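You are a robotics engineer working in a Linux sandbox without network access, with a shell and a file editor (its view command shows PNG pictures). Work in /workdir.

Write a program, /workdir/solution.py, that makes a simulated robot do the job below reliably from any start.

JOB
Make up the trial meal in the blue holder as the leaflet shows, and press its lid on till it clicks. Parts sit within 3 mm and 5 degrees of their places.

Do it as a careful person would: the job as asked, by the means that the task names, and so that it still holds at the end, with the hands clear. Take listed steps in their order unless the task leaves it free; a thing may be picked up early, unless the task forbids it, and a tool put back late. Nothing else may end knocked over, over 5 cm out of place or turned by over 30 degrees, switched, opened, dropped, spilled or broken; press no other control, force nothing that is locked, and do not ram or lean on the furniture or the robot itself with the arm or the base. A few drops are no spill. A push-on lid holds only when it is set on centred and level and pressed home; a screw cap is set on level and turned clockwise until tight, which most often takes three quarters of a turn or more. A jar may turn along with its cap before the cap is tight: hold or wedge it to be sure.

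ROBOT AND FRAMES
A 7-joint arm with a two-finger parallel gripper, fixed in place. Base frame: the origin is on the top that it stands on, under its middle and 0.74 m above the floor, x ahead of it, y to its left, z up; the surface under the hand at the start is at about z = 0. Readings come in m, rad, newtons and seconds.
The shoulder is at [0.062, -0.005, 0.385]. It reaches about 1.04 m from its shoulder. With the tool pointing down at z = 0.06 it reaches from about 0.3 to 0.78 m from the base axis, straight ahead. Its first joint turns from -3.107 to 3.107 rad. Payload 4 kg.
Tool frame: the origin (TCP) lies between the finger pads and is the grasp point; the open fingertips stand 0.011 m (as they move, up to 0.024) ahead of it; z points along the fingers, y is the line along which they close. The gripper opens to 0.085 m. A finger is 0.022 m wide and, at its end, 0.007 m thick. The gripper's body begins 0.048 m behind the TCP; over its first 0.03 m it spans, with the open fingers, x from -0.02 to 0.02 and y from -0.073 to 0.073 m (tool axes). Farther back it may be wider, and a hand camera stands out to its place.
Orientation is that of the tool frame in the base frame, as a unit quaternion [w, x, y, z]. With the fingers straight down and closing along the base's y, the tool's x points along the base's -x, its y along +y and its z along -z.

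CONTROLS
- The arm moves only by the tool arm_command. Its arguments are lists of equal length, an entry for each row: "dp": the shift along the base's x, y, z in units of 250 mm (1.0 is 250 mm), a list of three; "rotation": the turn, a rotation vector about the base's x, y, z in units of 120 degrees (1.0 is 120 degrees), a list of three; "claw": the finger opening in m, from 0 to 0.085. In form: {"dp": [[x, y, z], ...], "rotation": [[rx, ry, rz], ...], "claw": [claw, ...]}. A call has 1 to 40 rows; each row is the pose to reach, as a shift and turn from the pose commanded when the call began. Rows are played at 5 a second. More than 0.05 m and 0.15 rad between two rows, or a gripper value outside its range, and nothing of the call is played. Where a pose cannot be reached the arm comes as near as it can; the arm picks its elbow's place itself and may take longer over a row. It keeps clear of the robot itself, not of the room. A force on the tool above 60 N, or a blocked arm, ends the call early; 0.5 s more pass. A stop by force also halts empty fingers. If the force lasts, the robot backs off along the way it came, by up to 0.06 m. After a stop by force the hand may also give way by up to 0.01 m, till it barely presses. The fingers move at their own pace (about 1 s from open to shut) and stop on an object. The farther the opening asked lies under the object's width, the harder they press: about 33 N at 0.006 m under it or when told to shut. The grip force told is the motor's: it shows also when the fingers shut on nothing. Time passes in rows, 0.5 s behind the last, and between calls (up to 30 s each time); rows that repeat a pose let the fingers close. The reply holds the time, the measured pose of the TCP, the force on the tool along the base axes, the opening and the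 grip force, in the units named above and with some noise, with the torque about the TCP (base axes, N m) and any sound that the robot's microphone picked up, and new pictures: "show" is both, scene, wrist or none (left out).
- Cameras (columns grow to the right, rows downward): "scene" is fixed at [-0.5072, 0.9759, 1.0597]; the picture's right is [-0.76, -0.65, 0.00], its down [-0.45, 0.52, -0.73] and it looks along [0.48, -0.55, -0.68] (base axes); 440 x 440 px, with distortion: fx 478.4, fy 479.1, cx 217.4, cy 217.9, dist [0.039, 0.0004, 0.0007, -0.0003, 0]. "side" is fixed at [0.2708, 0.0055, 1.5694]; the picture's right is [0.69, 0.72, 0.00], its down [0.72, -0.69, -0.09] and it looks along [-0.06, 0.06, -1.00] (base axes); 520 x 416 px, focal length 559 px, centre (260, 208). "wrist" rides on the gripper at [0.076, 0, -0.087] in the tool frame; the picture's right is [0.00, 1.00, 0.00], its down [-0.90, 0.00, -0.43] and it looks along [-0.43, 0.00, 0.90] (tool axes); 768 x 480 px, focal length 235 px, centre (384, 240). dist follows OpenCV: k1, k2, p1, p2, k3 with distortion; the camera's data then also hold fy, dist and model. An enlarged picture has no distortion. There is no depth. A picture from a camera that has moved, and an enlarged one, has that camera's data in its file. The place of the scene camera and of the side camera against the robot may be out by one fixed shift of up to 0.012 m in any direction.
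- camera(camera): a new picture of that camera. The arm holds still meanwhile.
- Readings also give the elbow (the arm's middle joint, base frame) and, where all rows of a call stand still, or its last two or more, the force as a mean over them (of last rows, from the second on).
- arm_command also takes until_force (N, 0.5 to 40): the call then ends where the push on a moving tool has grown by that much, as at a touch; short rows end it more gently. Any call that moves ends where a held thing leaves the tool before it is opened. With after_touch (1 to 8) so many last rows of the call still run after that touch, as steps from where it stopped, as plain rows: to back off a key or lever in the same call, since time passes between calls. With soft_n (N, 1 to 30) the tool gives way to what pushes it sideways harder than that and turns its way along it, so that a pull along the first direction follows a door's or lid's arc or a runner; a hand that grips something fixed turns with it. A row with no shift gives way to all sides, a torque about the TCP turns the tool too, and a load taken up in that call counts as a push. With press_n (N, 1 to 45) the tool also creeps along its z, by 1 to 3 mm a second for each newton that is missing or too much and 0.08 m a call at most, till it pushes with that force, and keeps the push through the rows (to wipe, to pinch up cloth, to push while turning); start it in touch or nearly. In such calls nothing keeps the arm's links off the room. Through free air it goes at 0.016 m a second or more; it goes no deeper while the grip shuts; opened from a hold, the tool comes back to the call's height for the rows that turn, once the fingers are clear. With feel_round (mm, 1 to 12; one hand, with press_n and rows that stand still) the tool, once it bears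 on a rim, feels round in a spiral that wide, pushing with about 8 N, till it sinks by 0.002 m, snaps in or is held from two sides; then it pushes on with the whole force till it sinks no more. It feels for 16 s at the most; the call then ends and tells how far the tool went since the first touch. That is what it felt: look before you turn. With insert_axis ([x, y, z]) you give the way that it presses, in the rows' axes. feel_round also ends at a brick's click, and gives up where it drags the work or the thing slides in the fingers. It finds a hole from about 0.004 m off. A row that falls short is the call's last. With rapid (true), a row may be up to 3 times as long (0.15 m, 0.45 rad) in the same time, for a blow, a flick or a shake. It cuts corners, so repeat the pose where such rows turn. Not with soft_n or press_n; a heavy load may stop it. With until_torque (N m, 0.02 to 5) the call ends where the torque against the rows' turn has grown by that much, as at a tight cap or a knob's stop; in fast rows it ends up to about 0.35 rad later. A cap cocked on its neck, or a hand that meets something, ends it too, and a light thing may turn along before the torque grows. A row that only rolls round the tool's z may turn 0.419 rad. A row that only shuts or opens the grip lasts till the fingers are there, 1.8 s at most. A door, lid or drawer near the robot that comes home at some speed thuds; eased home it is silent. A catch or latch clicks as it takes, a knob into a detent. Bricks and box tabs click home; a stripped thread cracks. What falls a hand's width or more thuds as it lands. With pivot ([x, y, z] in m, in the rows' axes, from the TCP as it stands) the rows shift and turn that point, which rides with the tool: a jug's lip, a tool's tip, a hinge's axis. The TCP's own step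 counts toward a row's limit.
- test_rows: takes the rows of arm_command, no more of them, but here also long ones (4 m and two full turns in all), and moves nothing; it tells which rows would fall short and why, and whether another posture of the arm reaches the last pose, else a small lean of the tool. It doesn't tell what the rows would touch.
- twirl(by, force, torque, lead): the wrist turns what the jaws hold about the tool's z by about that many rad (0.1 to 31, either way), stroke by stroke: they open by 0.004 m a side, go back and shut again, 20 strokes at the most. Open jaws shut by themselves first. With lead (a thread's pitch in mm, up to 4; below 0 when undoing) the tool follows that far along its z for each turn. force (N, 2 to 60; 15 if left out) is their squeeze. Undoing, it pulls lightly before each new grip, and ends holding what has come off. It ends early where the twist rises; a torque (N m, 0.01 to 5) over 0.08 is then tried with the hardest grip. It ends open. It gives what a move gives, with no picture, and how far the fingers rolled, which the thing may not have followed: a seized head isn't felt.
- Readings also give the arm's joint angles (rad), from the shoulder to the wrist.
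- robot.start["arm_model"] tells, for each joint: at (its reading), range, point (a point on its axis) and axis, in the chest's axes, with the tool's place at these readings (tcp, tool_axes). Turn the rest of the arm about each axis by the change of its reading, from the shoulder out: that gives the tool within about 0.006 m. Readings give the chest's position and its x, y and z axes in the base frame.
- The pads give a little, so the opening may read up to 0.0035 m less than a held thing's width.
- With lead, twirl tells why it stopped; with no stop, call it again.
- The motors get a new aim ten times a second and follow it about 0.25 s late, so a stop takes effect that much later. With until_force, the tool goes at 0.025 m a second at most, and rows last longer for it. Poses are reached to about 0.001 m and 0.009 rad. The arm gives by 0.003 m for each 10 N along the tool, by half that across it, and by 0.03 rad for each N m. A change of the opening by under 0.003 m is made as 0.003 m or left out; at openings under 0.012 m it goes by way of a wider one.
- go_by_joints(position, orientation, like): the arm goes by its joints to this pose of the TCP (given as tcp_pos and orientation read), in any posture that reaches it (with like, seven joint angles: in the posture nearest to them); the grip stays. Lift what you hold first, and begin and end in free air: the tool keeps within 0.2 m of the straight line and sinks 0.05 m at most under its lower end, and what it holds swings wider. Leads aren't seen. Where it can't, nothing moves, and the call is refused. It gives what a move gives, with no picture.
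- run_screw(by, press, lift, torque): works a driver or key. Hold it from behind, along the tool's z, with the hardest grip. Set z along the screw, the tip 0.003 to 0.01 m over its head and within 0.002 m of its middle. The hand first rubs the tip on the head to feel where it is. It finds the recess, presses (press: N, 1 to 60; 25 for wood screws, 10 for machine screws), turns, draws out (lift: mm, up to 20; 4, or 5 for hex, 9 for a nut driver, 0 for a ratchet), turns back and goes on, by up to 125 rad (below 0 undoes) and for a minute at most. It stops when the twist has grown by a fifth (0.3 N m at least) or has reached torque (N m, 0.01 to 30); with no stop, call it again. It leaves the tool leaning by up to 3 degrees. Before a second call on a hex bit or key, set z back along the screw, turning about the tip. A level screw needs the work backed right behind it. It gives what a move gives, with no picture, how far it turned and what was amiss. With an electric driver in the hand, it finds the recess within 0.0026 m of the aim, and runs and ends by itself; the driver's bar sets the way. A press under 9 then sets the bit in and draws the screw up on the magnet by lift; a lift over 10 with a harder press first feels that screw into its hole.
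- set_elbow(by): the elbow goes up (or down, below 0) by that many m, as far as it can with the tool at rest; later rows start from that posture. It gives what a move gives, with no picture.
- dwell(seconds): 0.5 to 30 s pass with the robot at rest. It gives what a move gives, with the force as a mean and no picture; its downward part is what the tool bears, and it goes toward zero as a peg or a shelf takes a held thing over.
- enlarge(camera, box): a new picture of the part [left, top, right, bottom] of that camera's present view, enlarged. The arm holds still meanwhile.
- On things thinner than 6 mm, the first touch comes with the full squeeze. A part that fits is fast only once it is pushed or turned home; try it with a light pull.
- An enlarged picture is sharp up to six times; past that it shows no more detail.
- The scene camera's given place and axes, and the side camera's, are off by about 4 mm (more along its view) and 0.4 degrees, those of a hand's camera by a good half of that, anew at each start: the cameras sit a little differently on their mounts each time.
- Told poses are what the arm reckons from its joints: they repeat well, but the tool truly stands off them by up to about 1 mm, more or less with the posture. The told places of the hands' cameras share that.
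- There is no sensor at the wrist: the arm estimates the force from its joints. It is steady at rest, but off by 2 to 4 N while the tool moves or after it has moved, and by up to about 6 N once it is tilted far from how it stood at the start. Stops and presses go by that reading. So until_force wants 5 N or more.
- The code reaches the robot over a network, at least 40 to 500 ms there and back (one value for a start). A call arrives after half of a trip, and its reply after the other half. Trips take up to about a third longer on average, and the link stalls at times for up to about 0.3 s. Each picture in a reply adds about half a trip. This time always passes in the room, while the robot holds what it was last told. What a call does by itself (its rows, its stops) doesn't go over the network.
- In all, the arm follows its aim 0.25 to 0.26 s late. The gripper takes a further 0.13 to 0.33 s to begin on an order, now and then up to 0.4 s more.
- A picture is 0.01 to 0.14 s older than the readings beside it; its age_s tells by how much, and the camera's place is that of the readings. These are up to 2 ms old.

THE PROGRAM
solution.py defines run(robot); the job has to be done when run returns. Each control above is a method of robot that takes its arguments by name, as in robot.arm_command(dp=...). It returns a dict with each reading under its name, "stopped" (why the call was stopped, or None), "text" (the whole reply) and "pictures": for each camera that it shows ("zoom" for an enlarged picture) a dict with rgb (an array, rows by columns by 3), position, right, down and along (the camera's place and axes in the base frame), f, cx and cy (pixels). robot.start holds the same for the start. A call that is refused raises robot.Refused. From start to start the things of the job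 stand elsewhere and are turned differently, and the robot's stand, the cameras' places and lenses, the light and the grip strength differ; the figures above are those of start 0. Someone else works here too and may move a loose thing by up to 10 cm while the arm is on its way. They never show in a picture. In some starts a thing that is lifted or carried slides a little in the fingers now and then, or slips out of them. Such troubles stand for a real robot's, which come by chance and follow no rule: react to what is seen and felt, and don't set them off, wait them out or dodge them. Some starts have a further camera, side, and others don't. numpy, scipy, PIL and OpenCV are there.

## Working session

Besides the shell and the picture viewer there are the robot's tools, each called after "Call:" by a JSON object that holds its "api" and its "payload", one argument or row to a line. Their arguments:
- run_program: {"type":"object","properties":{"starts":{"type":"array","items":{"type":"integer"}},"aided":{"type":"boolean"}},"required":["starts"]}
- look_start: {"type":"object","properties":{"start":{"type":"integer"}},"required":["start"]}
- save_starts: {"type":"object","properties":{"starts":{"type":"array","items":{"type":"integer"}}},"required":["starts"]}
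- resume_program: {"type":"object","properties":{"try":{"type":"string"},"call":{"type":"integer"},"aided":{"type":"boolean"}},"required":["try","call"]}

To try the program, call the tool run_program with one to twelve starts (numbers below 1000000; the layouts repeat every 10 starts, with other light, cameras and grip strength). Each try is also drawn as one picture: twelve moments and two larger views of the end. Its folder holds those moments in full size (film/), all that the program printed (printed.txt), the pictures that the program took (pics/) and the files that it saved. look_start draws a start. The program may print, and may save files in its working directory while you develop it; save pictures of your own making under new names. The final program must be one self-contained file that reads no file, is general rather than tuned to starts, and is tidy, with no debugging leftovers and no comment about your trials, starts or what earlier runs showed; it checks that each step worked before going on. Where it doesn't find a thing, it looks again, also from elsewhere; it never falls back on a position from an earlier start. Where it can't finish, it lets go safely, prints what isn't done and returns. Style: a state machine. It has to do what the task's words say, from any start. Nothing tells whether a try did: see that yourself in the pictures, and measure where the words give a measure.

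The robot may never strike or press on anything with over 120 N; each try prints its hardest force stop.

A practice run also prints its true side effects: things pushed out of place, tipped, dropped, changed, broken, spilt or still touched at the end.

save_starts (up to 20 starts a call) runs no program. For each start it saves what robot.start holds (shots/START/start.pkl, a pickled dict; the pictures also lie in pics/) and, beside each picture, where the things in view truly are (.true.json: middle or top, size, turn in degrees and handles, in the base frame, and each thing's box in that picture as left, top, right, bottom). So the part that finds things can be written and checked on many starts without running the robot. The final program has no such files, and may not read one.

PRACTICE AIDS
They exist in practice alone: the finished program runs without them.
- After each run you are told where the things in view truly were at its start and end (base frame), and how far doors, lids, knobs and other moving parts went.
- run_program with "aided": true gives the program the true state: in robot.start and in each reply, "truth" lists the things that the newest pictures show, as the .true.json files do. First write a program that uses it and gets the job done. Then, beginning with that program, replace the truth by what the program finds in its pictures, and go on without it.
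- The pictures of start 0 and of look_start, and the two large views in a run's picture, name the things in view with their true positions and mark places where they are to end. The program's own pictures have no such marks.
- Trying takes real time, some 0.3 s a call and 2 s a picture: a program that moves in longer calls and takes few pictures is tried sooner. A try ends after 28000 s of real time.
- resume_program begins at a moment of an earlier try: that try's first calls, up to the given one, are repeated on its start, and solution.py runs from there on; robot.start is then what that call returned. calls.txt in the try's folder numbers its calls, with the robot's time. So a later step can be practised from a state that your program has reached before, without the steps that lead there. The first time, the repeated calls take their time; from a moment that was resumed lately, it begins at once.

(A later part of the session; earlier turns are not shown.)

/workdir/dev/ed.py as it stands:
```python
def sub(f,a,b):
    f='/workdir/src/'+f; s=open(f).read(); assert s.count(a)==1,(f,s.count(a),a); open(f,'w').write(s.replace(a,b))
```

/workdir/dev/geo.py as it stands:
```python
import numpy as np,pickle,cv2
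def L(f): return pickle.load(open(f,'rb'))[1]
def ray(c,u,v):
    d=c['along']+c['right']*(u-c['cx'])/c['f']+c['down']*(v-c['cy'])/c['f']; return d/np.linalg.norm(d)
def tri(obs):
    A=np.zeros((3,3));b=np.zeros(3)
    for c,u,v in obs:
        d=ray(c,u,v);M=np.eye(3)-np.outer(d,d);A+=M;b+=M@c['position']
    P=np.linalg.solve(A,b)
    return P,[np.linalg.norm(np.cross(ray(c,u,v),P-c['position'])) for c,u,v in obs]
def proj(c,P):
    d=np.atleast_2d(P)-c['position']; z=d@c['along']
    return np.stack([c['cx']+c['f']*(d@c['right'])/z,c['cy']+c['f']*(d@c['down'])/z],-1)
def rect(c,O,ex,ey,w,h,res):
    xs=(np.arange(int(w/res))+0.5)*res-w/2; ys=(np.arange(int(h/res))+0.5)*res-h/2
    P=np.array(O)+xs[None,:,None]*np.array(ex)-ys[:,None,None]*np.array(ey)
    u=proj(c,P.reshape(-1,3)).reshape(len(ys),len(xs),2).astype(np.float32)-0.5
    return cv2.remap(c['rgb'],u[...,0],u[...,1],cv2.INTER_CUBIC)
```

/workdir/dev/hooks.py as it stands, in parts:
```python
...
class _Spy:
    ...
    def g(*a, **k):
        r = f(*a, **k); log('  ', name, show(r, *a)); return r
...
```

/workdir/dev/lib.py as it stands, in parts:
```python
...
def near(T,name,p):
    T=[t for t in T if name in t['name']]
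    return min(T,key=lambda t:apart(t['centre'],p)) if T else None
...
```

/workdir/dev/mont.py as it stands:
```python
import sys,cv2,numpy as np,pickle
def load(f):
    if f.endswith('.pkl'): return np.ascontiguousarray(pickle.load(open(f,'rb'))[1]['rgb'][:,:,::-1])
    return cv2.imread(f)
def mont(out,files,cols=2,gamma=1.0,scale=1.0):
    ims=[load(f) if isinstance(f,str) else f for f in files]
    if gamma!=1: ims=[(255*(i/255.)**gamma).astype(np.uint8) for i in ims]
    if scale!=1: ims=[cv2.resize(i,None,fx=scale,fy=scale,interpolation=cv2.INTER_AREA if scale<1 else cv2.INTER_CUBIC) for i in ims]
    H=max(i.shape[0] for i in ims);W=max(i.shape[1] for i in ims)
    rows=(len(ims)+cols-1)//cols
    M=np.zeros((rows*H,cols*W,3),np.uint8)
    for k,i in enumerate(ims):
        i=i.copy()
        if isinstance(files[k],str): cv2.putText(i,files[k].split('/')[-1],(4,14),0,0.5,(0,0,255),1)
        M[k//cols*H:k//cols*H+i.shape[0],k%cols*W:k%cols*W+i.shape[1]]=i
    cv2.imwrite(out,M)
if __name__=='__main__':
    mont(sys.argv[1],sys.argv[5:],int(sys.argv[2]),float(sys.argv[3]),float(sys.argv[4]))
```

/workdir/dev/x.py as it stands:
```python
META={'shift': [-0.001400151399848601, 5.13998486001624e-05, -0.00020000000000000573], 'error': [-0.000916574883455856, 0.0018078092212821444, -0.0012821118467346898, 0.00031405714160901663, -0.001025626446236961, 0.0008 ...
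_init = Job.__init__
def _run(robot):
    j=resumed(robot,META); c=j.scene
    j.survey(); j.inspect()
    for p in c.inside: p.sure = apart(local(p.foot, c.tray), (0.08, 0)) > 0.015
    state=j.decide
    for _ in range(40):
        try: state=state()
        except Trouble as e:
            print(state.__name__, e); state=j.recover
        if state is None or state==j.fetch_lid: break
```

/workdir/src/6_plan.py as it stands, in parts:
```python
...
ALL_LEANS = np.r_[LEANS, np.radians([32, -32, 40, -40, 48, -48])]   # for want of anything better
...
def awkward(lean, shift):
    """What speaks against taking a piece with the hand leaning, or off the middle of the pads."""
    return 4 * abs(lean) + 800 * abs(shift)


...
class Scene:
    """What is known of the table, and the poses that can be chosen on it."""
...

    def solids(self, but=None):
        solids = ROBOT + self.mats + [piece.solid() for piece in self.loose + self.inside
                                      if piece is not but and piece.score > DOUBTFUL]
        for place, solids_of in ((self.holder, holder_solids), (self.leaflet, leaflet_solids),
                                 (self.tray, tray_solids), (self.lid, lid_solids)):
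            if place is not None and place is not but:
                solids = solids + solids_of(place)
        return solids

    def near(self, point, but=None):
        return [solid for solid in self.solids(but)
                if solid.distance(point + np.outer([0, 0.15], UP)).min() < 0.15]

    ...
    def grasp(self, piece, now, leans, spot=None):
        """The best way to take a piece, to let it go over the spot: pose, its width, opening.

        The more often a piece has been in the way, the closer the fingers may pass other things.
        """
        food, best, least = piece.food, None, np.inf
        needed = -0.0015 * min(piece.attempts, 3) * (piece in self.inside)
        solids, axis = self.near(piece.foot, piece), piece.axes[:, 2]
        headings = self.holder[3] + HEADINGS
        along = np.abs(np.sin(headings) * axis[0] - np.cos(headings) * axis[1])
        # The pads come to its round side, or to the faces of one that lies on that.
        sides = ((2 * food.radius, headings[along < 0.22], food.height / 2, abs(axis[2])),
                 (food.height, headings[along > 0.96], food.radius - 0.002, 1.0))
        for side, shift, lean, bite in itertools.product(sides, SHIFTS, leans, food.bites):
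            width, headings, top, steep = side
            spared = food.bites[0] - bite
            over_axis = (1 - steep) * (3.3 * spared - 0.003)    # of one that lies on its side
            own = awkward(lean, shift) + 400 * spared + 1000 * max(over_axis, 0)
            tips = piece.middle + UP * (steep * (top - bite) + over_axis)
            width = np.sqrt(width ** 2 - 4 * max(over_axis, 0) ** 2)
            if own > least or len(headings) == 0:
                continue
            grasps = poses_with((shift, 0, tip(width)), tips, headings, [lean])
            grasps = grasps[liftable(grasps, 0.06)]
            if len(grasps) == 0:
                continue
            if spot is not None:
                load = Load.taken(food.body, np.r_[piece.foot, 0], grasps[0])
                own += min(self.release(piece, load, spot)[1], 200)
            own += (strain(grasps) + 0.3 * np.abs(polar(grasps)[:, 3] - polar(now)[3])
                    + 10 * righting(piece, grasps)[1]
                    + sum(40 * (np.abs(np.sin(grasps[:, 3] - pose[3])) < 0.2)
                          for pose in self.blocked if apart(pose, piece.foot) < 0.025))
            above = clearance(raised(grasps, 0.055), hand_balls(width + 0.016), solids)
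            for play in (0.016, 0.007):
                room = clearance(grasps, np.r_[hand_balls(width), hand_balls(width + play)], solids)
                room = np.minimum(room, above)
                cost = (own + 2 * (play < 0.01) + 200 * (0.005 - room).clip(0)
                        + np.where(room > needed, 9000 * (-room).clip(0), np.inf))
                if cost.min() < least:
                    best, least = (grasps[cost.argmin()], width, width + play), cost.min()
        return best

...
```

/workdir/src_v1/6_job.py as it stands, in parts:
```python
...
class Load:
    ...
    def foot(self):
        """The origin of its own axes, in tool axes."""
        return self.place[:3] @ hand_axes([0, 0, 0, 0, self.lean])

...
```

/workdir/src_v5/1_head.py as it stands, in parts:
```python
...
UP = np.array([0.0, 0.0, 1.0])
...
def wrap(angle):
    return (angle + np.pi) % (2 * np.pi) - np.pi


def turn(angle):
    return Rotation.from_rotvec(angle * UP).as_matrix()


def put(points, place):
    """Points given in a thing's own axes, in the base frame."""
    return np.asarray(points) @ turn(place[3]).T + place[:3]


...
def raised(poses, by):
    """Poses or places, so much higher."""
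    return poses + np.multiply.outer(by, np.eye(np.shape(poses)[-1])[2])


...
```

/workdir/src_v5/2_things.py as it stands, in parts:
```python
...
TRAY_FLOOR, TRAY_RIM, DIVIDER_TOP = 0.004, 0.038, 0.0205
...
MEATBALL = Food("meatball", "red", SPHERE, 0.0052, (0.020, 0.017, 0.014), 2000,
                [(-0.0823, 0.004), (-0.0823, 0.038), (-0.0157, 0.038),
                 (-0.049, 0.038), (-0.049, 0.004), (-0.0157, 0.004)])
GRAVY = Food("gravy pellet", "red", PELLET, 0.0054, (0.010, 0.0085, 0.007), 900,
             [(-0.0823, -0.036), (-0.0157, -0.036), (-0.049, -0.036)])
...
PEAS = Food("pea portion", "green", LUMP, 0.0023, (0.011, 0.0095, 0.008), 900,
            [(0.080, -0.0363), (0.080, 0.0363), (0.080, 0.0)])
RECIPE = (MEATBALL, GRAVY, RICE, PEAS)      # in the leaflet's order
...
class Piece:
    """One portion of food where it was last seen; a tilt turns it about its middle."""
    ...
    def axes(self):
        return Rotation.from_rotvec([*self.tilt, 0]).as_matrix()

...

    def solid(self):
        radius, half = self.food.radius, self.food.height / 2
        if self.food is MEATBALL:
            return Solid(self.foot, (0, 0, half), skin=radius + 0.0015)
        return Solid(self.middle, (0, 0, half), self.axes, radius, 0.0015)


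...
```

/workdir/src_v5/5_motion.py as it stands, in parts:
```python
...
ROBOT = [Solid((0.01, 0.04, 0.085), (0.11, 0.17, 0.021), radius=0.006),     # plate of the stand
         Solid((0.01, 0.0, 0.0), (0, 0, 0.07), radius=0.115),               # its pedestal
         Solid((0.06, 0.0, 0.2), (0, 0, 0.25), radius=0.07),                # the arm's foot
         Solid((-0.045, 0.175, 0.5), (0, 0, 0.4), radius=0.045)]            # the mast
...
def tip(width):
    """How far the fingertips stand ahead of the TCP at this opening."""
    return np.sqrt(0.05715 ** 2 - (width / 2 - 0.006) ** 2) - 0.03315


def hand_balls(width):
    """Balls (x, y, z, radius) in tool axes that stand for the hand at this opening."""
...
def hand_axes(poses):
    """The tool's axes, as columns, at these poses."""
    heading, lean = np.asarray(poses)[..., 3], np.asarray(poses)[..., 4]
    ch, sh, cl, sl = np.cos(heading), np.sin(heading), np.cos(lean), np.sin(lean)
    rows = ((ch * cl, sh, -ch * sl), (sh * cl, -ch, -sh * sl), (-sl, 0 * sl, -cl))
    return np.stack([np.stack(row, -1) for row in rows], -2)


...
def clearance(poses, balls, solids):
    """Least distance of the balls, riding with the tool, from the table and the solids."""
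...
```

```bash
cd /workdir; grep -E -A14 "STATE fetch_food" runs/041_start125/log.txt | grep -vE "PIC|survey" | cut -c1-210 | head -80
```

```text
1478.4 STATE fetch_food ('pea portion', array([ 0.3271, -0.0117,  0.0173]))
1493.2   #58 arm 20  [0.3283, -0.0108, 0.0987] w 0.044 0.0 F [0.3, -1.5, -0.2] q [-0.24, 0.68, -0.32, 2.37, 0.92, 0.3, -0.39]   
1494.8   #59 arm 4  [0.3288, -0.011, 0.0933] w 0.044 0.0 F [-0.5, -1.2, -0.7] q [-0.22, 0.7, -0.29, 2.37, 0.94, 0.27, -0.4]   
1497.4   #60 arm 8 {'until_force': 6.0} [0.329, -0.0116, 0.0583] w 0.044 0.0 F [-0.9, -0.8, 0.6] q [-0.05, 0.79, -0.05, 2.38, 1.04, 0.08, -0.5]   
1499.6   #61 arm 3  [0.3288, -0.0115, 0.0592] w 0.0255 4.8 F [-2.2, -1.3, 4.3] q [-0.04, 0.79, -0.05, 2.38, 1.04, 0.08, -0.51]   
1500.9   #62 arm 6  [0.3292, -0.0115, 0.0785] w 0.0266 0.1 F [-0.6, 0.4, -0.5] q [-0.13, 0.73, -0.17, 2.38, 1.0, 0.18, -0.46] stopped in row 3: the held thing left the tool; the commanded pose is   
1500.9 TROUBLE fetch_food stopped in row 3: the held thing left the tool; the commanded pose is now the measured one
1500.9  piece [ 0.3271 -0.0117  0.0173] [ 1.02 -1.18] err [0.1 1.3] z 0.012 tilt 90 yaw 124.0 grip 0.0266 0.1 lean 4 foot [0.0013 0.     0.0419]
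1500.9 STATE recover ('pea portion', array([ 0.3271, -0.0117,  0.0173]))
1502.5   #63 arm 3  [0.3292, -0.0114, 0.0785] w 0.0355 0.2 F [-0.8, 0.2, -0.4] q [-0.13, 0.73, -0.18, 2.38, 1.0, 0.18, -0.46]   
1504.3   #64 arm 5  [0.3292, -0.0111, 0.1205] w 0.0355 0.1 F [0.4, -1.8, -0.1] q [-0.31, 0.62, -0.41, 2.37, 0.83, 0.37, -0.31]   
1509.2   #65 arm 20  [0.2594, 0.3462, 0.5164] w 0.0355 0.0 F [-0.3, -2.1, -0.7] q [-0.12, 0.12, -1.29, 1.5, 0.14, 1.34, -0.12]   
1513.9   #67 go_ 0  [0.2597, 0.3459, 0.5169] w 0.0355 0.0 F [-0.9, -0.3, 1.6] q [0.77, 0.02, -0.28, 1.52, 0.01, 1.34, -0.01]   
--
1586.3 STATE fetch_food ('pea portion', array([ 0.3274, -0.0129,  0.0175]))
1599.5   #101 arm 23  [0.3286, -0.0122, 0.0981] w 0.0437 0.0 F [0.2, -0.1, 0.1] q [-0.21, 0.68, -0.29, 2.39, 1.02, 0.27, -0.24]   
1601.2   #102 arm 4  [0.3284, -0.0113, 0.0928] w 0.0437 0.1 F [0.0, 0.1, 0.2] q [-0.18, 0.69, -0.25, 2.39, 1.04, 0.24, -0.27]   
1602.2   #103 arm 1  [0.3286, -0.0113, 0.0929] w 0.0437 0.1 F [0.0, 0.1, 0.2] q [-0.18, 0.69, -0.25, 2.39, 1.04, 0.24, -0.27]   
1603.8   #104 arm 4  [0.3286, -0.0118, 0.0947] w 0.0437 0.1 F [0.8, -0.2, -0.1] q [-0.19, 0.69, -0.26, 2.39, 1.04, 0.25, -0.26]   
1604.9   #105 arm 1  [0.3286, -0.0118, 0.0946] w 0.0437 0.1 F [1.0, -0.2, -0.2] q [-0.19, 0.69, -0.26, 2.39, 1.04, 0.25, -0.26]   
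1606.5   #106 arm 4  [0.3283, -0.0117, 0.093] w 0.0437 0.1 F [0.1, 0.2, -1.0] q [-0.18, 0.69, -0.25, 2.39, 1.04, 0.24, -0.27]   
1607.5   #107 arm 1  [0.3283, -0.0117, 0.0929] w 0.0437 0.0 F [0.3, 0.2, -0.9] q [-0.18, 0.69, -0.25, 2.39, 1.04, 0.24, -0.27]   
1609.8   #108 arm 7 {'until_force': 6.0} [0.3286, -0.013, 0.0588] w 0.0437 0.0 F [0.1, -1.8, 0.4] q [0.05, 0.79, 0.05, 2.4, 1.18, 0.02, -0.4]   
1612.5   #109 arm 3  [0.3282, -0.0123, 0.0596] w 0.0255 0.7 F [-0.8, -0.3, 0.3] q [0.05, 0.78, 0.07, 2.4, 1.18, 0.0, -0.4] stopped in row 3: the held thing left the tool; the commanded pose is   
1613.9   #110 arm 3  [0.3282, -0.0123, 0.0598] w 0.0255 1.0 F [-0.7, -0.2, -0.5] q [0.05, 0.78, 0.07, 2.4, 1.18, 0.0, -0.4]   
1613.9 TROUBLE fetch_food the fingers did not shut on a pea portion
1613.9 STATE recover ('pea portion', array([ 0.3274, -0.0129,  0.0175]))
1616.0   #111 arm 6  [0.3278, -0.0123, 0.12] w 0.0252 0.0 F [-1.7, 0.1, 0.0] q [-0.31, 0.62, -0.42, 2.38, 0.92, 0.36, -0.15]   
--
1697.9 STATE fetch_food ('pea portion', array([ 0.3269, -0.0137,  0.0175]))
1711.7   #148 arm 23  [0.3279, -0.0129, 0.0993] w 0.0444 0.1 F [0.9, 0.8, -0.2] q [-0.22, 0.68, -0.3, 2.39, 1.01, 0.27, -0.24]   
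1713.3   #149 arm 4  [0.328, -0.0129, 0.0941] w 0.0444 0.0 F [-0.8, -0.3, 1.2] q [-0.19, 0.69, -0.26, 2.4, 1.04, 0.25, -0.26]   
1715.8   #150 arm 8 {'until_force': 6.0} [0.3277, -0.0129, 0.0589] w 0.0444 0.0 F [-0.4, 0.4, -0.2] q [0.04, 0.79, 0.06, 2.4, 1.17, 0.0, -0.39]   
1717.6   #151 arm 3  [0.3275, -0.0128, 0.0594] w 0.0259 2.2 F [-0.3, 0.1, 1.9] q [0.05, 0.78, 0.06, 2.4, 1.17, 0.0, -0.39]   
1718.8   #152 arm 6  [0.3279, -0.0127, 0.0762] w 0.0252 0.1 F [-2.2, -0.2, -0.6] q [-0.1, 0.74, -0.14, 2.4, 1.2, 0.15, -0.42] stopped in row 3: the held thing left the tool; the commanded pose is   
1718.8 TROUBLE fetch_food stopped in row 3: the held thing left the tool; the commanded pose is now the measured one
1718.8  piece [ 0.3269 -0.0137  0.0175] [ 1.08 -1.12] err [-0.1  0.3] z 0.012 tilt 90 yaw 134.0 grip 0.0252 0.1 lean 4 foot [0.0019 0.     0.0418]
1718.8 STATE recover ('pea portion', array([ 0.3269, -0.0137,  0.0175]))
1720.4   #153 arm 3  [0.3278, -0.0129, 0.0761] w 0.0344 0.0 F [-1.6, 0.4, -0.2] q [-0.11, 0.74, -0.15, 2.4, 1.19, 0.16, -0.41]   
1722.3   #154 arm 5  [0.3273, -0.0128, 0.12] w 0.0344 0.1 F [0.5, -0.7, -1.0] q [-0.33, 0.63, -0.45, 2.38, 0.94, 0.38, -0.18]   
1727.1   #155 arm 20  [0.2596, 0.3454, 0.5167] w 0.0344 0.1 F [-0.8, -1.5, -0.7] q [-0.11, 0.13, -1.3, 1.5, 0.16, 1.36, -0.13]   
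1731.9   #157 go_ 0  [0.2594, 0.346, 0.5157] w 0.0344 0.1 F [-1.9, -1.4, 0.2] q [0.86, 0.02, -0.18, 1.52, -0.0, 1.34, 0.0]   
--
1808.6 STATE fetch_food ('pea portion', array([ 0.3263, -0.0136,  0.0175]))
1823.2   #193 arm 23  [0.3278, -0.0132, 0.0987] w 0.0444 0.0 F [1.0, -0.4, 1.0] q [-0.12, 0.66, -0.16, 2.4, 0.8, 0.21, -0.02]   
1824.9   #194 arm 4  [0.3277, -0.0131, 0.0941] w 0.0444 0.2 F [-0.2, -1.3, 1.1] q [-0.1, 0.67, -0.14, 2.4, 0.81, 0.19, -0.03]   
1825.9   #195 arm 1  [0.3277, -0.0132, 0.0942] w 0.0444 0.0 F [-0.4, -1.2, 1.0] q [-0.1, 0.67, -0.14, 2.4, 0.81, 0.19, -0.03]   
1827.5   #196 arm 4  [0.3274, -0.0121, 0.0931] w 0.0444 0.0 F [-1.2, -1.1, 0.1] q [-0.09, 0.68, -0.13, 2.4, 0.81, 0.18, -0.04]   
1828.6   #197 arm 1  [0.3273, -0.0121, 0.0931] w 0.0444 0.1 F [-1.2, -0.9, 0.1] q [-0.09, 0.68, -0.13, 2.4, 0.81, 0.18, -0.04]   
1830.2   #198 arm 4  [0.3274, -0.0123, 0.0941] w 0.0444 0.0 F [-1.9, -1.0, 0.1] q [-0.09, 0.67, -0.13, 2.4, 0.81, 0.18, -0.03]   
1832.6   #199 arm 8 {'until_force': 6.0} [0.3272, -0.0127, 0.059] w 0.0444 0.0 F [-1.0, -1.5, 1.5] q [0.05, 0.78, 0.06, 2.4, 0.86, 0.01, -0.07]   
1834.5   #200 arm 3  [0.3274, -0.0127, 0.0597] w 0.0259 1.4 F [-0.8, -1.5, 2.4] q [0.05, 0.78, 0.06, 2.4, 0.86, 0.01, -0.07]   
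1836.5   #201 arm 6  [0.3273, -0.0127, 0.1044] w 0.0252 0.2 F [-0.5, -0.7, -0.5] q [-0.14, 0.64, -0.19, 2.4, 0.78, 0.23, -0.0]   
1836.5  piece [ 0.3263 -0.0136  0.0175] [ 1.09 -1.13] err [0.3 0.4] z 0.012 tilt 90 yaw 134.0 grip 0.0252 0.2 lean 4 foot [0.0015 0.     0.0422]
1836.5 STATE put_aside ('pea portion', array([ 0.3263, -0.0136,  0.0175]))
1840.4   #202 arm 13  [0.4995, -0.0492, 0.0905] w 0.0252 0.0 F [-0.2, 0.3, 0.6] q [-0.17, 1.26, -0.22, 0.99, 0.22, 1.63, -0.05]   
1841.5   #203 arm 1  [0.4996, -0.0492, 0.0908] w 0.0252 0.1 F [-0.2, 0.1, 0.6] q [-0.17, 1.26, -0.22, 0.99, 0.22, 1.63, -0.05]   
1843.1   #204 arm 4  [0.501, -0.048, 0.0907] w 0.0252 0.0 F [-0.8, -0.3, 1.0] q [-0.16, 1.26, -0.22, 0.98, 0.23, 1.64, -0.05]   
--
1985.8 STATE fetch_food ('pea portion', array([ 0.3267, -0.0123,  0.0176]))
1998.7   #269 arm 23  [0.3282, -0.0118, 0.0991] w 0.0444 0.1 F [0.1, -0.6, 1.1] q [-0.38, 0.73, -0.53, 2.38, 1.2, 0.43, -0.43]   
2000.4   #270 arm 4  [0.3283, -0.0115, 0.0944] w 0.0444 0.1 F [0.5, -0.3, 0.7] q [-0.36, 0.74, -0.51, 2.38, 1.23, 0.41, -0.46]   
2001.4   #271 arm 1  [0.3284, -0.0115, 0.0945] w 0.0444 0.1 F [0.5, -0.3, 0.6] q [-0.36, 0.74, -0.51, 2.38, 1.23, 0.41, -0.46]   
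2003.0   #272 arm 4  [0.3275, -0.0116, 0.0934] w 0.0444 0.0 F [-0.2, 0.5, -1.0] q [-0.36, 0.74, -0.5, 2.38, 1.24, 0.4, -0.47]   
2004.1   #273 arm 1  [0.3274, -0.0116, 0.0933] w 0.0444 0.1 F [-0.3, 0.6, -1.1] q [-0.36, 0.74, -0.5, 2.38, 1.24, 0.4, -0.47]   
2005.8   #274 arm 4  [0.3282, -0.0107, 0.0943] w 0.0444 0.0 F [-0.3, -0.8, 0.7] q [-0.35, 0.74, -0.49, 2.39, 1.26, 0.39, -0.49]   
2006.9   #275 arm 1  [0.3278, -0.0107, 0.0943] w 0.0444 0.0 F [-1.7, -1.5, 0.7] q [-0.35, 0.74, -0.49, 2.39, 1.26, 0.39, -0.49]   
2009.3   #276 arm 8 {'until_force': 6.0} [0.3283, -0.011, 0.0582] w 0.0444 0.2 F [1.1, -0.8, -0.2] q [-0.25, 0.84, -0.36, 2.39, 1.59, 0.32, -0.81]   
2011.1   #277 arm 3  [0.3283, -0.0111, 0.0592] w 0.0263 2.7 F [1.7, -0.8, 0.8] q [-0.26, 0.83, -0.36, 2.39, 1.59, 0.32, -0.81]   
2012.3   #278 arm 6  [0.3281, -0.0108, 0.0791] w 0.0252 0.0 F [-1.6, -2.4, -0.6] q [-0.28, 0.77, -0.4, 2.4, 1.39, 0.33, -0.61] stopped in row 3: the held thing left the tool; the commanded pose is   
2012.3 TROUBLE fetch_food stopped in row 3: the held thing left the tool; the commanded pose is now the measured one
2012.3  piece [ 0.3267 -0.0123  0.0176] [ 1.1  -1.13] err [-0.3  0.7] z 0.012 tilt 90 yaw 134.0 grip 0.0252 0.0 lean 4 foot [0.001  0.     0.0416]
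2012.3 STATE recover ('pea portion', array([ 0.3267, -0.0123,  0.0176]))
2013.7   #279 arm 3  [0.3282, -0.0109, 0.0792] w 0.0344 0.0 F [-0.5, -1.4, -2.0] q [-0.29, 0.77, -0.41, 2.4, 1.38, 0.34, -0.6]   
```

```bash
cd /workdir/dev; python3 - <<'E'
from ed import sub
sub('6_plan.py', '''            over_axis = (1 - steep) * (3.3 * spared - 0.003)    # of one that lies on its side
            own = awkward(lean, shift) + 400 * spared + 1000 * max(over_axis, 0)
            tips = piece.middle + UP * (steep * (top - bite) + over_axis)
            width = np.sqrt(width ** 2 - 4 * max(over_axis, 0) ** 2)
''', '''            own = awkward(lean, shift) + 400 * spared
            tips = piece.middle + UP * (steep * (top - bite) + (1 - steep) * (2 * spared - 0.003))
''')
sub('6_plan.py', '''            for play in (0.016, 0.007):
''', '''            for play, risk in PLAYS[:2 + (needed < 0)]:
''')
sub('6_plan.py', "own + 2 * (play < 0.01) + 200", "own + risk + 200")
sub('6_plan.py', '''DROPS = ''', '''PLAYS = ((0.016, 0), (0.007, 2), (0.002, 10))   # of the open fingers round a piece, with the risks
DROPS = ''')
E
cd ..; dev/build.sh dev/x.py
```

```text
2065 solution.py
```

Call:
{"api": "resume_program", "payload": {
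  "try": "040_start125",
  "call": 571,
  "aided": true
}}

```text
start 125: the program ran to its end; ended at 2012 s after 277 calls; force stops 0; side effects: none; picture: runs/042_start125/film.png
truly, at the start (base frame, m): four-part tray middle [0.493, 0.236, 0.019], turned 137.0 degrees; frozen meatball middle [0.761, 0.24, 0.025], turned 92.0 degrees; frozen meatball middle [0.656, 0.497, 0.015], turned 178.0 degrees; frozen meatball middle [0.665, 0.032, 0.015], turned 150.0 degrees; frozen meatball middle [0.738, 0.437, 0.015], turned -96.0 degrees; frozen meatball middle [0.772, 0.148, 0.014], turned 38.0 degrees; frozen meatball middle [0.468, 0.501, 0.015], turned -179.0 degrees; gravy pellet middle [0.114, -0.439, 0.01], turned 74.0 degrees; gravy pellet middle [0.07, -0.247, 0.02], turned -65.0 degrees; gravy pellet middle [0.092, -0.304, 0.02], turned 136.0 degrees; rice portion middle [0.244, -0.448, 0.012], turned 53.0 degrees; rice portion middle [0.112, -0.203, 0.022], turned -42.0 degrees; pea portion middle [0.411, -0.149, 0.011], turned -42.0 degrees; pea portion middle [-0.054, -0.225, 0.011], turned 72.0 degrees; pea portion middle [0.315, -0.399, 0.011], turned 86.0 degrees; clear lid middle [0.264, -0.168, 0.013], turned -46.0 degrees
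truly, at the end (base frame, m): four-part tray middle [0.382, 0.043, 0.027], turned -135.0 degrees; frozen meatball middle [0.42, 0.028, 0.027], turned 26.0 degrees; frozen meatball middle [0.467, 0.075, 0.027], turned 99.0 degrees; frozen meatball middle [0.395, 0.052, 0.027], turned 146.0 degrees; frozen meatball middle [0.442, 0.098, 0.027], turned -79.0 degrees; frozen meatball middle [0.441, 0.052, 0.026], turned 113.0 degrees; frozen meatball middle [0.419, 0.076, 0.027], turned 138.0 degrees; gravy pellet middle [0.391, 0.103, 0.022], turned -144.0 degrees; gravy pellet middle [0.413, 0.126, 0.022], turned -18.0 degrees; gravy pellet middle [0.367, 0.08, 0.022], turned -180.0 degrees; rice portion middle [0.379, 0.001, 0.024], turned 68.0 degrees; rice portion middle [0.34, 0.04, 0.024], turned -88.0 degrees; pea portion middle [0.351, -0.041, 0.023], turned 32.0 degrees; pea portion middle [0.299, 0.011, 0.023], turned -121.0 degrees; pea portion middle [0.322, -0.016, 0.028], turned 131.0 degrees; clear lid middle [0.263, -0.168, 0.012], turned -46.0 degrees
fetch_food the fingers met something on their way down
fetch_food the fingers did not shut on a pea portion
put_aside the hand has lost what it held
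```

```bash
cd /workdir; grep -E "STATE (nudge|fetch_food|put_aside)|TROUBLE|identify|piece|until_force" runs/042_start125/log.txt | cut -c1-190; grep -B3 "did not shut" runs/042_start125/log.txt | cut -c1-150;  grep -B9 "has lost" runs/042_start125/log.txt | cut -c1-150
```

```text
1420.8    identify 5 pea portion z 28 tilt 88 score 0.85 | truth pea portion tilt 90 err [0. 1. 0.] uv [81.6, -1.5]
1420.8 STATE nudge ('pea portion', array([ 0.3232, -0.0133,  0.0172]))
1450.8   #44 arm 5 {'until_force': 6.0} [0.324, -0.0124, 0.0703] w 0.0 18.7 F [-1.5, -0.7, 1.4] q [0.0, 0.74, 0.07, 2.46, 0.64, -0.08, -0.58]   
1454.1   #46 arm 4 {'until_force': 8.0} [0.3219, -0.0073, 0.0676] w 0.0 18.4 F [-0.6, -2.0, 4.3] q [0.04, 0.76, 0.09, 2.47, 0.62, -0.1, -0.59]   
1479.4    identify 5 pea portion z 28 tilt 89 score 0.87 | truth pea portion tilt 90 err [0. 1. 0.] uv [81.6, -1.5]
1479.4 STATE nudge ('pea portion', array([ 0.3233, -0.0133,  0.0174]))
1510.1   #68 arm 5 {'until_force': 6.0} [0.3239, -0.0135, 0.0703] w 0.0 18.8 F [-1.2, -0.3, 0.9] q [0.05, 0.75, 0.13, 2.46, 1.0, -0.1, -0.94]   
1513.4   #70 arm 4 {'until_force': 8.0} [0.3228, -0.0084, 0.067] w 0.0 21.6 F [-0.4, -0.9, 2.6] q [0.09, 0.76, 0.17, 2.47, 0.97, -0.13, -0.94]   
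1538.8    identify 5 pea portion z 28 tilt 89 score 0.87 | truth pea portion tilt 90 err [-0.  0.  0.] uv [81.6, -1.5]
1538.8 STATE nudge ('pea portion', array([ 0.3228, -0.0135,  0.0172]))
1567.1   #91 arm 5 {'until_force': 6.0} [0.3227, -0.0132, 0.0698] w 0.0 18.0 F [-1.9, -0.1, -0.2] q [0.14, 0.76, 0.26, 2.48, 1.17, -0.19, -1.11]   
1570.4   #93 arm 4 {'until_force': 8.0} [0.3213, -0.0094, 0.0674] w 0.0 18.7 F [-0.2, -2.3, 4.4] q [0.18, 0.77, 0.29, 2.48, 1.14, -0.21, -1.1]   
1598.8    identify 5 pea portion z 28 tilt 89 score 0.86 | truth pea portion tilt 90 err [0. 1. 0.] uv [81.6, -1.5]
1598.8 STATE fetch_food ('pea portion', array([ 0.3231, -0.0134,  0.0171]))
1623.2   #115 arm 7 {'until_force': 6.0} [0.3253, -0.012, 0.0655] w 0.0474 0.1 F [-0.4, 0.2, 2.3] q [-0.09, 0.78, -0.15, 2.34, 0.88, 0.22, -0.37] stopped in row 6: the force on the tool chan
1623.2 TROUBLE fetch_food the fingers met something on their way down
1705.8    identify 5 pea portion z 28 tilt 91 score 0.87 | truth pea portion tilt 90 err [0. 1. 0.] uv [81.6, -1.5]
1705.8 STATE nudge ('pea portion', array([ 0.3231, -0.0133,  0.0172]))
1733.8   #161 arm 5 {'until_force': 6.0} [0.3231, -0.0134, 0.0705] w 0.0 27.9 F [-1.6, -1.4, -0.3] q [-0.0, 0.74, 0.08, 2.47, 0.64, -0.09, -0.59]   
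1737.0   #163 arm 4 {'until_force': 8.0} [0.3218, -0.0081, 0.0671] w 0.0 28.6 F [-2.1, -0.6, 1.5] q [0.03, 0.76, 0.09, 2.47, 0.63, -0.11, -0.59]   
1762.2    identify 5 pea portion z 28 tilt 90 score 0.84 | truth pea portion tilt 90 err [-0.  0.  0.] uv [81.6, -1.5]
1762.2 STATE fetch_food ('pea portion', array([ 0.3228, -0.0136,  0.0175]))
1776.7   #179 arm 8 {'until_force': 6.0} [0.3246, -0.0121, 0.0563] w 0.0474 0.1 F [-2.7, 0.1, 1.3] q [0.1, 0.8, 0.1, 2.39, -0.26, 0.03, -2.12] stopped in row 8: the force on the tool changed
1778.2 TROUBLE fetch_food the fingers did not shut on a pea portion
1863.1    identify 5 pea portion z 28 tilt 90 score 0.85 | truth pea portion tilt 90 err [-1.  0.  0.] uv [82.3, -0.9]
1863.1 STATE nudge ('pea portion', array([ 0.3225, -0.0147,  0.0171]))
1886.9   #224 arm 5 {'until_force': 6.0} [0.3212, -0.0143, 0.0702] w 0.0 27.6 F [-3.1, 0.2, 1.1] q [-0.01, 0.75, 0.07, 2.47, 0.6, -0.09, -0.54]   
1890.3   #226 arm 4 {'until_force': 8.0} [0.3202, -0.0107, 0.0674] w 0.0 27.9 F [-0.8, -4.0, 5.3] q [0.02, 0.76, 0.09, 2.48, 0.58, -0.11, -0.54]   
1915.5    identify 5 pea portion z 28 tilt 87 score 0.87 | truth pea portion tilt 90 err [-1.  0. -0.] uv [82.3, -0.9]
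1915.5 STATE fetch_food ('pea portion', array([ 0.3222, -0.0147,  0.017 ]))
1929.9   #242 arm 7 {'until_force': 6.0} [0.3241, -0.0132, 0.0563] w 0.0466 0.1 F [-0.2, -1.1, 2.5] q [0.11, 0.8, 0.11, 2.39, -0.27, 0.04, -2.11] stopped in row 7: the force on the tool chan
1933.4  piece [ 0.3222 -0.0147  0.017 ] [ 0.99 -1.15] err [0.2 1.3] z 0.012 tilt 90 yaw 131.0 grip 0.0289 0.1 lean -6 foot [-0.0017  0.      0.04  ]
1933.4 STATE put_aside ('pea portion', array([ 0.3222, -0.0147,  0.017 ]))
1940.8 TROUBLE put_aside the hand has lost what it held
1773.9   #178 arm 4  [0.3242, -0.0122, 0.0896] w 0.0466 0.0 F [-0.7, -0.8, 0.9] q [0.15, 0.68, 0.16, 2.4, -0.24, 0.15, -2.14]   
1776.7   #179 arm 8 {'until_force': 6.0} [0.3246, -0.0121, 0.0563] w 0.0474 0.1 F [-2.7, 0.1, 1.3] q [0.1, 0.8, 0.1, 2.39, -0.26, 0.03, -2.12] stopped
1778.2   #180 arm 3  [0.325, -0.0121, 0.0569] w 0.0296 0.7 F [-1.8, -0.6, 4.5] q [0.12, 0.8, 0.12, 2.39, -0.26, 0.03, -2.13]   
1778.2 TROUBLE fetch_food the fingers did not shut on a pea portion
1925.8   #240 arm 7  [0.3236, -0.0134, 0.0943] w 0.0466 0.1 F [-1.5, -0.5, 2.0] q [0.16, 0.67, 0.18, 2.4, -0.25, 0.17, -2.13]   
1927.4   #241 arm 4  [0.324, -0.0133, 0.0891] w 0.0466 0.2 F [-0.8, -2.4, 2.2] q [0.16, 0.69, 0.17, 2.39, -0.25, 0.15, -2.12]   
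1929.9   #242 arm 7 {'until_force': 6.0} [0.3241, -0.0132, 0.0563] w 0.0466 0.1 F [-0.2, -1.1, 2.5] q [0.11, 0.8, 0.11, 2.39, -0.27, 0.04, -2.11] stop
1931.3   #243 arm 3  [0.3242, -0.0131, 0.057] w 0.0292 1.3 F [0.2, 1.0, 4.1] q [0.11, 0.8, 0.11, 2.39, -0.27, 0.04, -2.11]   
1933.4   #244 arm 6  [0.3239, -0.0132, 0.1023] w 0.0289 0.1 F [-1.3, 0.6, -0.7] q [0.18, 0.64, 0.2, 2.4, -0.26, 0.2, -2.1]   
1933.4  piece [ 0.3222 -0.0147  0.017 ] [ 0.99 -1.15] err [0.2 1.3] z 0.012 tilt 90 yaw 131.0 grip 0.0289 0.1 lean -6 foot [-0.0017  0.      0.04  ]
1933.4 STATE put_aside ('pea portion', array([ 0.3222, -0.0147,  0.017 ]))
1939.4   #245 arm 24  [0.4602, -0.0607, 0.0896] w 0.0289 0.1 F [-0.8, -1.5, 0.2] q [0.1, 1.21, 0.92, 2.49, 1.03, -1.55, -0.3]   
1940.8   #246 arm 3  [0.4518, -0.0614, 0.0891] w 0.0289 0.1 F [-1.1, -1.1, 1.5] q [0.03, 1.24, 0.96, 2.44, 1.16, -1.62, -0.18]   
1940.8 TROUBLE put_aside the hand has lost what it held
```

```bash
cd /workdir/dev; python3 - <<'E'
from ed import sub
sub('6_plan.py', '''                room = clearance(grasps, np.r_[hand_balls(width), hand_balls(width + play)], solids)
                room = np.minimum(room, above)
''', '''                balls = np.r_[hand_balls(width), hand_balls(width + play)]
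                room = np.minimum(clearance(grasps, balls, solids), above)
                tight = (needed < room) & (room < 0)    # things give way sideways, but not down
                room[tight] = clearance(raised(grasps[tight], -0.003), balls, solids)
''')
E
cat g4.py; sed -n 1,40p lib.py
```

```text
from g2 import *
seen=set()
for i,(name,M,food,t) in enumerate(exam(sys.argv[2])):
    key=(name[:3],t['name'],tuple(np.round(np.array(t['centre'])*300)))
    if key in seen: continue
    seen.add(key)
    if len(seen)%2!=int(sys.argv[1]): continue
    m=M[-1]; views=[x['view'] for x in M]; v=views[0]; tray=m['tray']; floor=tray[2]+TRAY_FLOOR
    sc=Scene(m['holder'],m['leaflet'],tray,m['lid']); sc.inside=find_contents([v],tray)
    for p in sc.inside:
        tt=min([q for q in m['truth'] if any(fd.name in q['name'] and fd.signal==p.food.signal for fd in RECIPE)],key=lambda q:apart(q['centre'],p.foot)); p.food=next(fd for fd in RECIPE if fd.name in tt['name'])
        p.foot[2]=floor; p.foot=fit_piece([v],p,[(p.food.on_black,0.005),('colour',0.0025)]).foot
    p=min(sc.inside,key=lambda p:apart(p.foot,m['foot']))
    sight=v.eye-p.middle; feet=p.foot+np.outer([0.002,0.016,0.03],sight/sight[2])
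    f=identify(views,p,feet,p.foot[2:],stages_for(p.food.on_black)); p.food,p.foot,p.tilt=f.food,f.foot,f.tilt
    t1=time.time(); g=sc.grasp(p,m['pose'],ALL_LEANS); s=f"{name} {t['name'][:6]} {t['tilt']} -> {p.food.name[:5]} uv {(local(p.middle,tray)*1000).round()} tilt {np.degrees(np.hypot(*p.tilt)):.0f} {f.score:.2f} err {((p.middle-t['centre'])*1000).round()} flat {sc.lies_flat(p)} "
    if g: s+=f"grasp lean {np.degrees(g[0][4]):.0f} w {g[1]*1000:.0f} open {g[2]*1000:.0f}"
    else:
        for p.attempts in (1,2):
            g=sc.grasp(p,m['pose'],ALL_LEANS)
            if g: s+=f"BOLD{p.attempts} lean {np.degrees(g[0][4]):.0f} w {g[1]*1000:.0f} room {1000*clearance(g[0],hand_balls(g[2]),sc.near(p.foot,p)):.1f}"; break
    print(s,f'{time.time()-t1:.0f}s',flush=True)
import sys,glob,pickle,json,time,re
sys.path.insert(0,'/workdir/dev')
src=''.join(open(f).read() for f in sorted(glob.glob('/workdir/src/[0-9]*.py')))
open('/workdir/dev/whole.py','w').write(src)
from whole import *
from mont import mont
from geo import L
np.set_printoptions(precision=3,suppress=True,linewidth=200)
def truth_of(s):
    T={}
    for f in glob.glob(f'/workdir/shots/{s%10}/pics/*.true.json'):
        for t in json.load(open(f))['things']: T[(t['name'],tuple(t['centre']))]=t
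    return list(T.values())
HOLD={0:(.24,.2,-90),2:(.24,.2,-90),3:(.24,.2,-90),4:(.24,.15,-90),8:(.24,.15,-90),1:(.3111,-.0283,-135),7:(.3111,-.0283,-135),5:(.3818,.0424,-135),6:(.3818,.0424,-135),9:(.3818,.0424,-135)}
def holder_of(s): h=HOLD[s%10]; return np.array([h[0],h[1],0,np.radians(h[2])])
class Cam:
    def __init__(s,shift=0,e=None): s.shift=shift; s.error=np.zeros(6) if e is None else e; s.white=np.ones(3,np.float32)
def gray(m,lo,hi): return cv2.cvtColor((np.nan_to_num((m-lo)/(hi-lo)).clip(0,1)*255).astype(np.uint8),cv2.COLOR_GRAY2BGR)
def draw(v,body,sig=None,reach=0.003,usable=None,gamma=0.8):
    im=np.ascontiguousarray((255*(np.nan_to_num(v.rgb)/255)**gamma)[...,::-1].astype(np.uint8))
    h=cv2.convexHull((v.pixels(body)*8-4).astype(np.int32)); cv2.polylines(im,[h],True,(0,255,255),1,cv2.LINE_AA,3)
    if sig:
        for p in Outline(v,body,sig,reach,usable).found: cv2.circle(im,tuple((p*8-4).astype(int)),12,(255,0,255),-1,cv2.LINE_AA,3)
    return im
import os
CAL2=pickle.load(open('/workdir/dev/cal2.pkl','rb')) if os.path.exists('/workdir/dev/cal2.pkl') else {}
def loadp(f,error=None):
    if error is None: error=CAL2.get(os.path.dirname(f))
    d=pickle.load(open(f,'rb')); p=dict(d['pic']); p['rgb']=cv2.imread(f[:-4]+'.png')[...,::-1]
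    c=Cam(d['shift'],d['error'] if error is None else error); c.white=d['white']; d['view']=View(p,c); d['file']=f; return d
def metas(pattern):
    for f in sorted(glob.glob(pattern)):
        d=pickle.load(open(f,'rb')); d['file']=f; yield d
def near(T,name,p):
    T=[t for t in T if name in t['name']]
    return min(T,key=lambda t:apart(t['centre'],p)) if T else None
FOODS={f.name:f for f in RECIPE}
def final_pics(run):
    """call number -> picture file, for a run of the final build"""
    calls=[int(l.split()[0]) for l in open(run+'/calls.txt') if 'enlarge' in l]
```

```bash
cd /workdir/dev; cat > h1.py <<'E'
from lib import *
m=pickle.load(open('/workdir/runs/040_start125/p0581_examine.pkl','rb')); tray=m['tray']
def case(food,k,tilt,off=(0,0),full=True):
    sc=Scene(m['holder'],m['leaflet'],tray,None)
    for f in RECIPE:
        for sl in f.slots: sc.inside.append(Piece(f,put((*sl,TRAY_FLOOR),tray),sure=True))
        if f is food and not full: break
    p=[q for q in sc.inside if q.food is food][k]; p.foot=p.foot+turn(tray[3])@np.r_[off,0]
    if tilt is not None:
        p.tilt=(turn(tray[3]+np.radians(tilt))@[0,np.pi/2,0])[:2]; p.foot[2]+=food.radius-food.height/2
    for p.attempts in (0,1,2,3,5,7):
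        t=time.time(); g=sc.grasp(p,m['pose'],ALL_LEANS)
        if g:
            pose=g[0]; tips=pose[:3]+hand_axes(pose)[:,2]*tip(g[1])
            print(food.name,k,tilt,'att',p.attempts,f'hd {np.degrees(wrap(pose[3]-tray[3])):.0f} lean {np.degrees(pose[4]):.0f} w {g[1]*1000:.0f} open {g[2]*1000:.0f} tips {(tips-p.middle)[2]*1000:.1f} room {1000*clearance(pose,hand_balls(g[2]),sc.near(p.foot,p)):.1f} {time.time()-t:.0f}s',flush=True)
            if p.attempts>=3: sc.blocked.append(pose)
            if p.attempts<1: break
    else:
        if not g: print(food.name,k,tilt,'none')
case(PEAS,2,0,(0.0016,-0.0015)); case(PEAS,2,90); case(PEAS,2,30); case(GRAVY,2,0,full=False); case(GRAVY,2,90,full=False); case(GRAVY,0,0,full=False);case(GRAVY,0,90,full=False); case(PEAS,0,0); case(PEAS,0,90); case(MEATBALL,4,None)
E
python3 h1.py
```

```text
pea portion 2 0 att 3 hd 90 lean 4 w 22 open 38 tips 4.0 room -3.6 2s
pea portion 2 0 att 5 hd 90 lean 4 w 22 open 38 tips 4.0 room -3.6 2s
pea portion 2 0 att 7 hd 90 lean 4 w 22 open 38 tips 4.0 room -3.6 2s
pea portion 2 90 att 1 hd 180 lean 4 w 22 open 24 tips 2.5 room 0.8 2s
pea portion 2 90 att 2 hd 180 lean 4 w 22 open 24 tips 2.5 room 0.8 2s
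pea portion 2 90 att 3 hd 180 lean 4 w 22 open 24 tips 2.5 room 0.8 2s
pea portion 2 90 att 5 hd 165 lean 4 w 22 open 24 tips 2.5 room -0.4 2s
pea portion 2 90 att 7 hd 15 lean -6 w 22 open 24 tips 2.5 room -0.4 2s
pea portion 2 30 att 3 hd 135 lean 32 w 22 open 29 tips 5.5 room -4.3 3s
pea portion 2 30 att 5 hd 120 lean 48 w 22 open 24 tips 5.5 room -2.8 2s
pea portion 2 30 att 7 hd 135 lean 32 w 22 open 29 tips 5.5 room -4.3 2s
gravy pellet 2 0 att 0 hd 90 lean 0 w 19 open 35 tips 4.5 room 0.1 2s
gravy pellet 2 90 none
gravy pellet 0 0 att 3 hd 90 lean 0 w 19 open 35 tips 4.5 room -2.8 3s
gravy pellet 0 0 att 5 hd 90 lean 0 w 19 open 35 tips 4.5 room -2.8 3s
gravy pellet 0 0 att 7 hd 90 lean 0 w 19 open 35 tips 4.5 room -2.8 3s
gravy pellet 0 90 none
pea portion 0 0 none
pea portion 0 90 none
meatball 4 None att 3 hd 135 lean 0 w 30 open 46 tips -2.0 room -4.0 3s
meatball 4 None att 5 hd 45 lean 0 w 30 open 46 tips -2.0 room -3.9 3s
meatball 4 None att 7 hd 150 lean -6 w 30 open 32 tips -2.5 room -3.7 3s
```

```bash
cd /workdir/dev; python3 - <<'E'
from ed import sub
sub('6_plan.py', '''                balls = np.r_[hand_balls(width), hand_balls(width + play)]
                room = np.minimum(clearance(grasps, balls, solids), above)
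                tight = (needed < room) & (room < 0)    # things give way sideways, but not down
                room[tight] = clearance(raised(grasps[tight], -0.003), balls, solids)
''', '''                room = clearance(grasps, np.r_[hand_balls(width), hand_balls(width + play)], solids)
                room = np.minimum(room, above)
''')
sub('2_things.py', '''    def solid(self):
        radius, half = self.food.radius, self.food.height / 2
''', '''    def solid(self, give=0.0):
        """As an obstacle, which may be counted on to give way sideways by so much."""
        radius, half = self.food.radius - give, self.food.height / 2
''')
sub('6_plan.py', '''    def solids(self, but=None):
        solids = ROBOT + self.mats + [piece.solid() for''', '''    def solids(self, but=None, give=0.0):
        solids = ROBOT + self.mats + [piece.solid(give) for''')
sub('6_plan.py', '''    def near(self, point, but=None):
        return [solid for solid in self.solids(but)''', '''    def near(self, point, but=None, give=0.0):
        return [solid for solid in self.solids(but, give)''')
sub('6_plan.py', '''        needed = -0.0015 * min(piece.attempts, 3) * (piece in self.inside)
        solids, axis = self.near(piece.foot, piece), piece.axes[:, 2]
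''', '''        boldness = min(piece.attempts, 3) * (piece in self.inside)
        needed, give = -0.002 * (boldness > 0), 0.0015 * max(boldness - 1, 0)
        solids, axis = self.near(piece.foot, piece, give), piece.axes[:, 2]
''')
sub('6_plan.py', "PLAYS[:2 + (needed < 0)]", "PLAYS[:2 + (boldness > 0)]")
E
python3 h1.py
```

```text
pea portion 2 0 none
pea portion 2 90 att 1 hd 180 lean 4 w 22 open 24 tips 2.5 room 0.8 1s
pea portion 2 90 att 2 hd 180 lean 4 w 22 open 29 tips 2.5 room -1.7 1s
pea portion 2 90 att 3 hd 165 lean 8 w 22 open 29 tips 2.5 room -2.9 1s
pea portion 2 90 att 5 hd 15 lean -6 w 22 open 29 tips 2.5 room -2.9 2s
pea portion 2 90 att 7 hd 180 lean 4 w 22 open 29 tips 2.5 room -1.7 2s
pea portion 2 30 none
gravy pellet 2 0 att 0 hd 90 lean 0 w 19 open 35 tips 4.5 room 0.1 1s
gravy pellet 2 90 att 3 hd 90 lean 4 w 30 open 46 tips 3.0 room -1.4 2s
gravy pellet 2 90 att 5 hd 90 lean 4 w 30 open 46 tips 3.0 room -1.4 2s
gravy pellet 2 90 att 7 hd 90 lean 4 w 30 open 46 tips 3.0 room -1.4 2s
gravy pellet 0 0 none
gravy pellet 0 90 none
pea portion 0 0 none
pea portion 0 90 none
meatball 4 None att 2 hd 135 lean 40 w 30 open 37 tips 4.2 room -1.1 3s
meatball 4 None att 3 hd 135 lean 12 w 30 open 46 tips 1.0 room -4.1 3s
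meatball 4 None att 5 hd 45 lean 12 w 30 open 46 tips 1.0 room -4.1 2s
meatball 4 None att 7 hd 180 lean 0 w 30 open 32 tips 1.0 room -4.9 2s
```

```bash
cd /workdir/dev; python3 - <<'E'
from ed import sub
sub('6_plan.py', "min(piece.attempts, 3) *", "min(piece.attempts, 4) *")
E
python3 h1.py | head -12; cd ..; dev/build.sh dev/x.py
```

```text
pea portion 2 0 att 5 hd -0 lean -6 w 31 open 33 tips 0.0 room -5.1 1s
pea portion 2 0 att 7 hd -0 lean -6 w 31 open 33 tips 0.0 room -5.1 1s
pea portion 2 90 att 1 hd 180 lean 4 w 22 open 24 tips 2.5 room 0.8 1s
pea portion 2 90 att 2 hd 180 lean 4 w 22 open 29 tips 2.5 room -1.7 1s
pea portion 2 90 att 3 hd 165 lean 8 w 22 open 29 tips 2.5 room -2.9 2s
pea portion 2 90 att 5 hd 15 lean -6 w 22 open 29 tips 2.5 room -2.9 2s
pea portion 2 90 att 7 hd 180 lean 4 w 22 open 29 tips 2.5 room -1.7 2s
pea portion 2 30 att 5 hd 135 lean 48 w 22 open 24 tips 4.0 room -5.4 2s
pea portion 2 30 att 7 hd 135 lean 48 w 22 open 24 tips 4.0 room -5.4 1s
gravy pellet 2 0 att 0 hd 90 lean 0 w 19 open 35 tips 4.5 room 0.1 2s
gravy pellet 2 90 att 3 hd 90 lean 4 w 30 open 46 tips 3.0 room -1.4 2s
gravy pellet 2 90 att 5 hd 90 lean 0 w 30 open 46 tips 3.0 room -0.6 2s
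2067 solution.pyTraceback (most recent call last):
  File "/workdir/dev/h1.py", line 20, in <module>
    case(PEAS,2,0,(0.0016,-0.0015)); case(PEAS,2,90); case(PEAS,2,30); case(GRAVY,2,0,full=False); case(GRAVY,2,90,full=False); case(GRAVY,0,0,full=False);case(GRAVY,0,90,full=False); case(PEAS,0,0); case(PEAS,0,90); case(MEATBALL,4,None)
                                                                                                   ~~~~^^^^^^^^^^^^^^^^^^^^^^^
  File "/workdir/dev/h1.py", line 15, in case
    print(food.name,k,tilt,'att',p.attempts,f'hd {np.degrees(wrap(pose[3]-tray[3])):.0f} lean {np.degrees(pose[4]):.0f} w {g[1]*1000:.0f} open {g[2]*1000:.0f} tips {(tips-p.middle)[2]*1000:.1f} room {1000*clearance(pose,hand_balls(g[2]),sc.near(p.foot,p)):.1f} {time.time()-t:.0f}s',flush=True)
    ~~~~~^^^^^^^^^^^^^^^^^^^^^^^^^^^^^^^^^^^^^^^^^^^^^^^^^^^^^^^^^^^^^^^^^^^^^^^^^^^^^^^^^^^^^^^^^^^^^^^^^^^^^^^^^^^^^^^^^^^^^^^^^^^^^^^^^^^^^^^^^^^^^^^^^^^^^^^^^^^^^^^^^^^^^^^^^^^^^^^^^^^^^^^^^^^^^^^^^^^^^^^^^^^^^^^^^^^^^^^^^^^^^^^^^^^^^^^^^^^^^^^^^^^^^^^^^^^^^^^^^^^^^^^^^^^^^^^^^^^^^^^^^^^^^
BrokenPipeError: [Errno 32] Broken pipe
Exception ignored on flushing sys.stdout:
BrokenPipeError: [Errno 32] Broken pipe
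```

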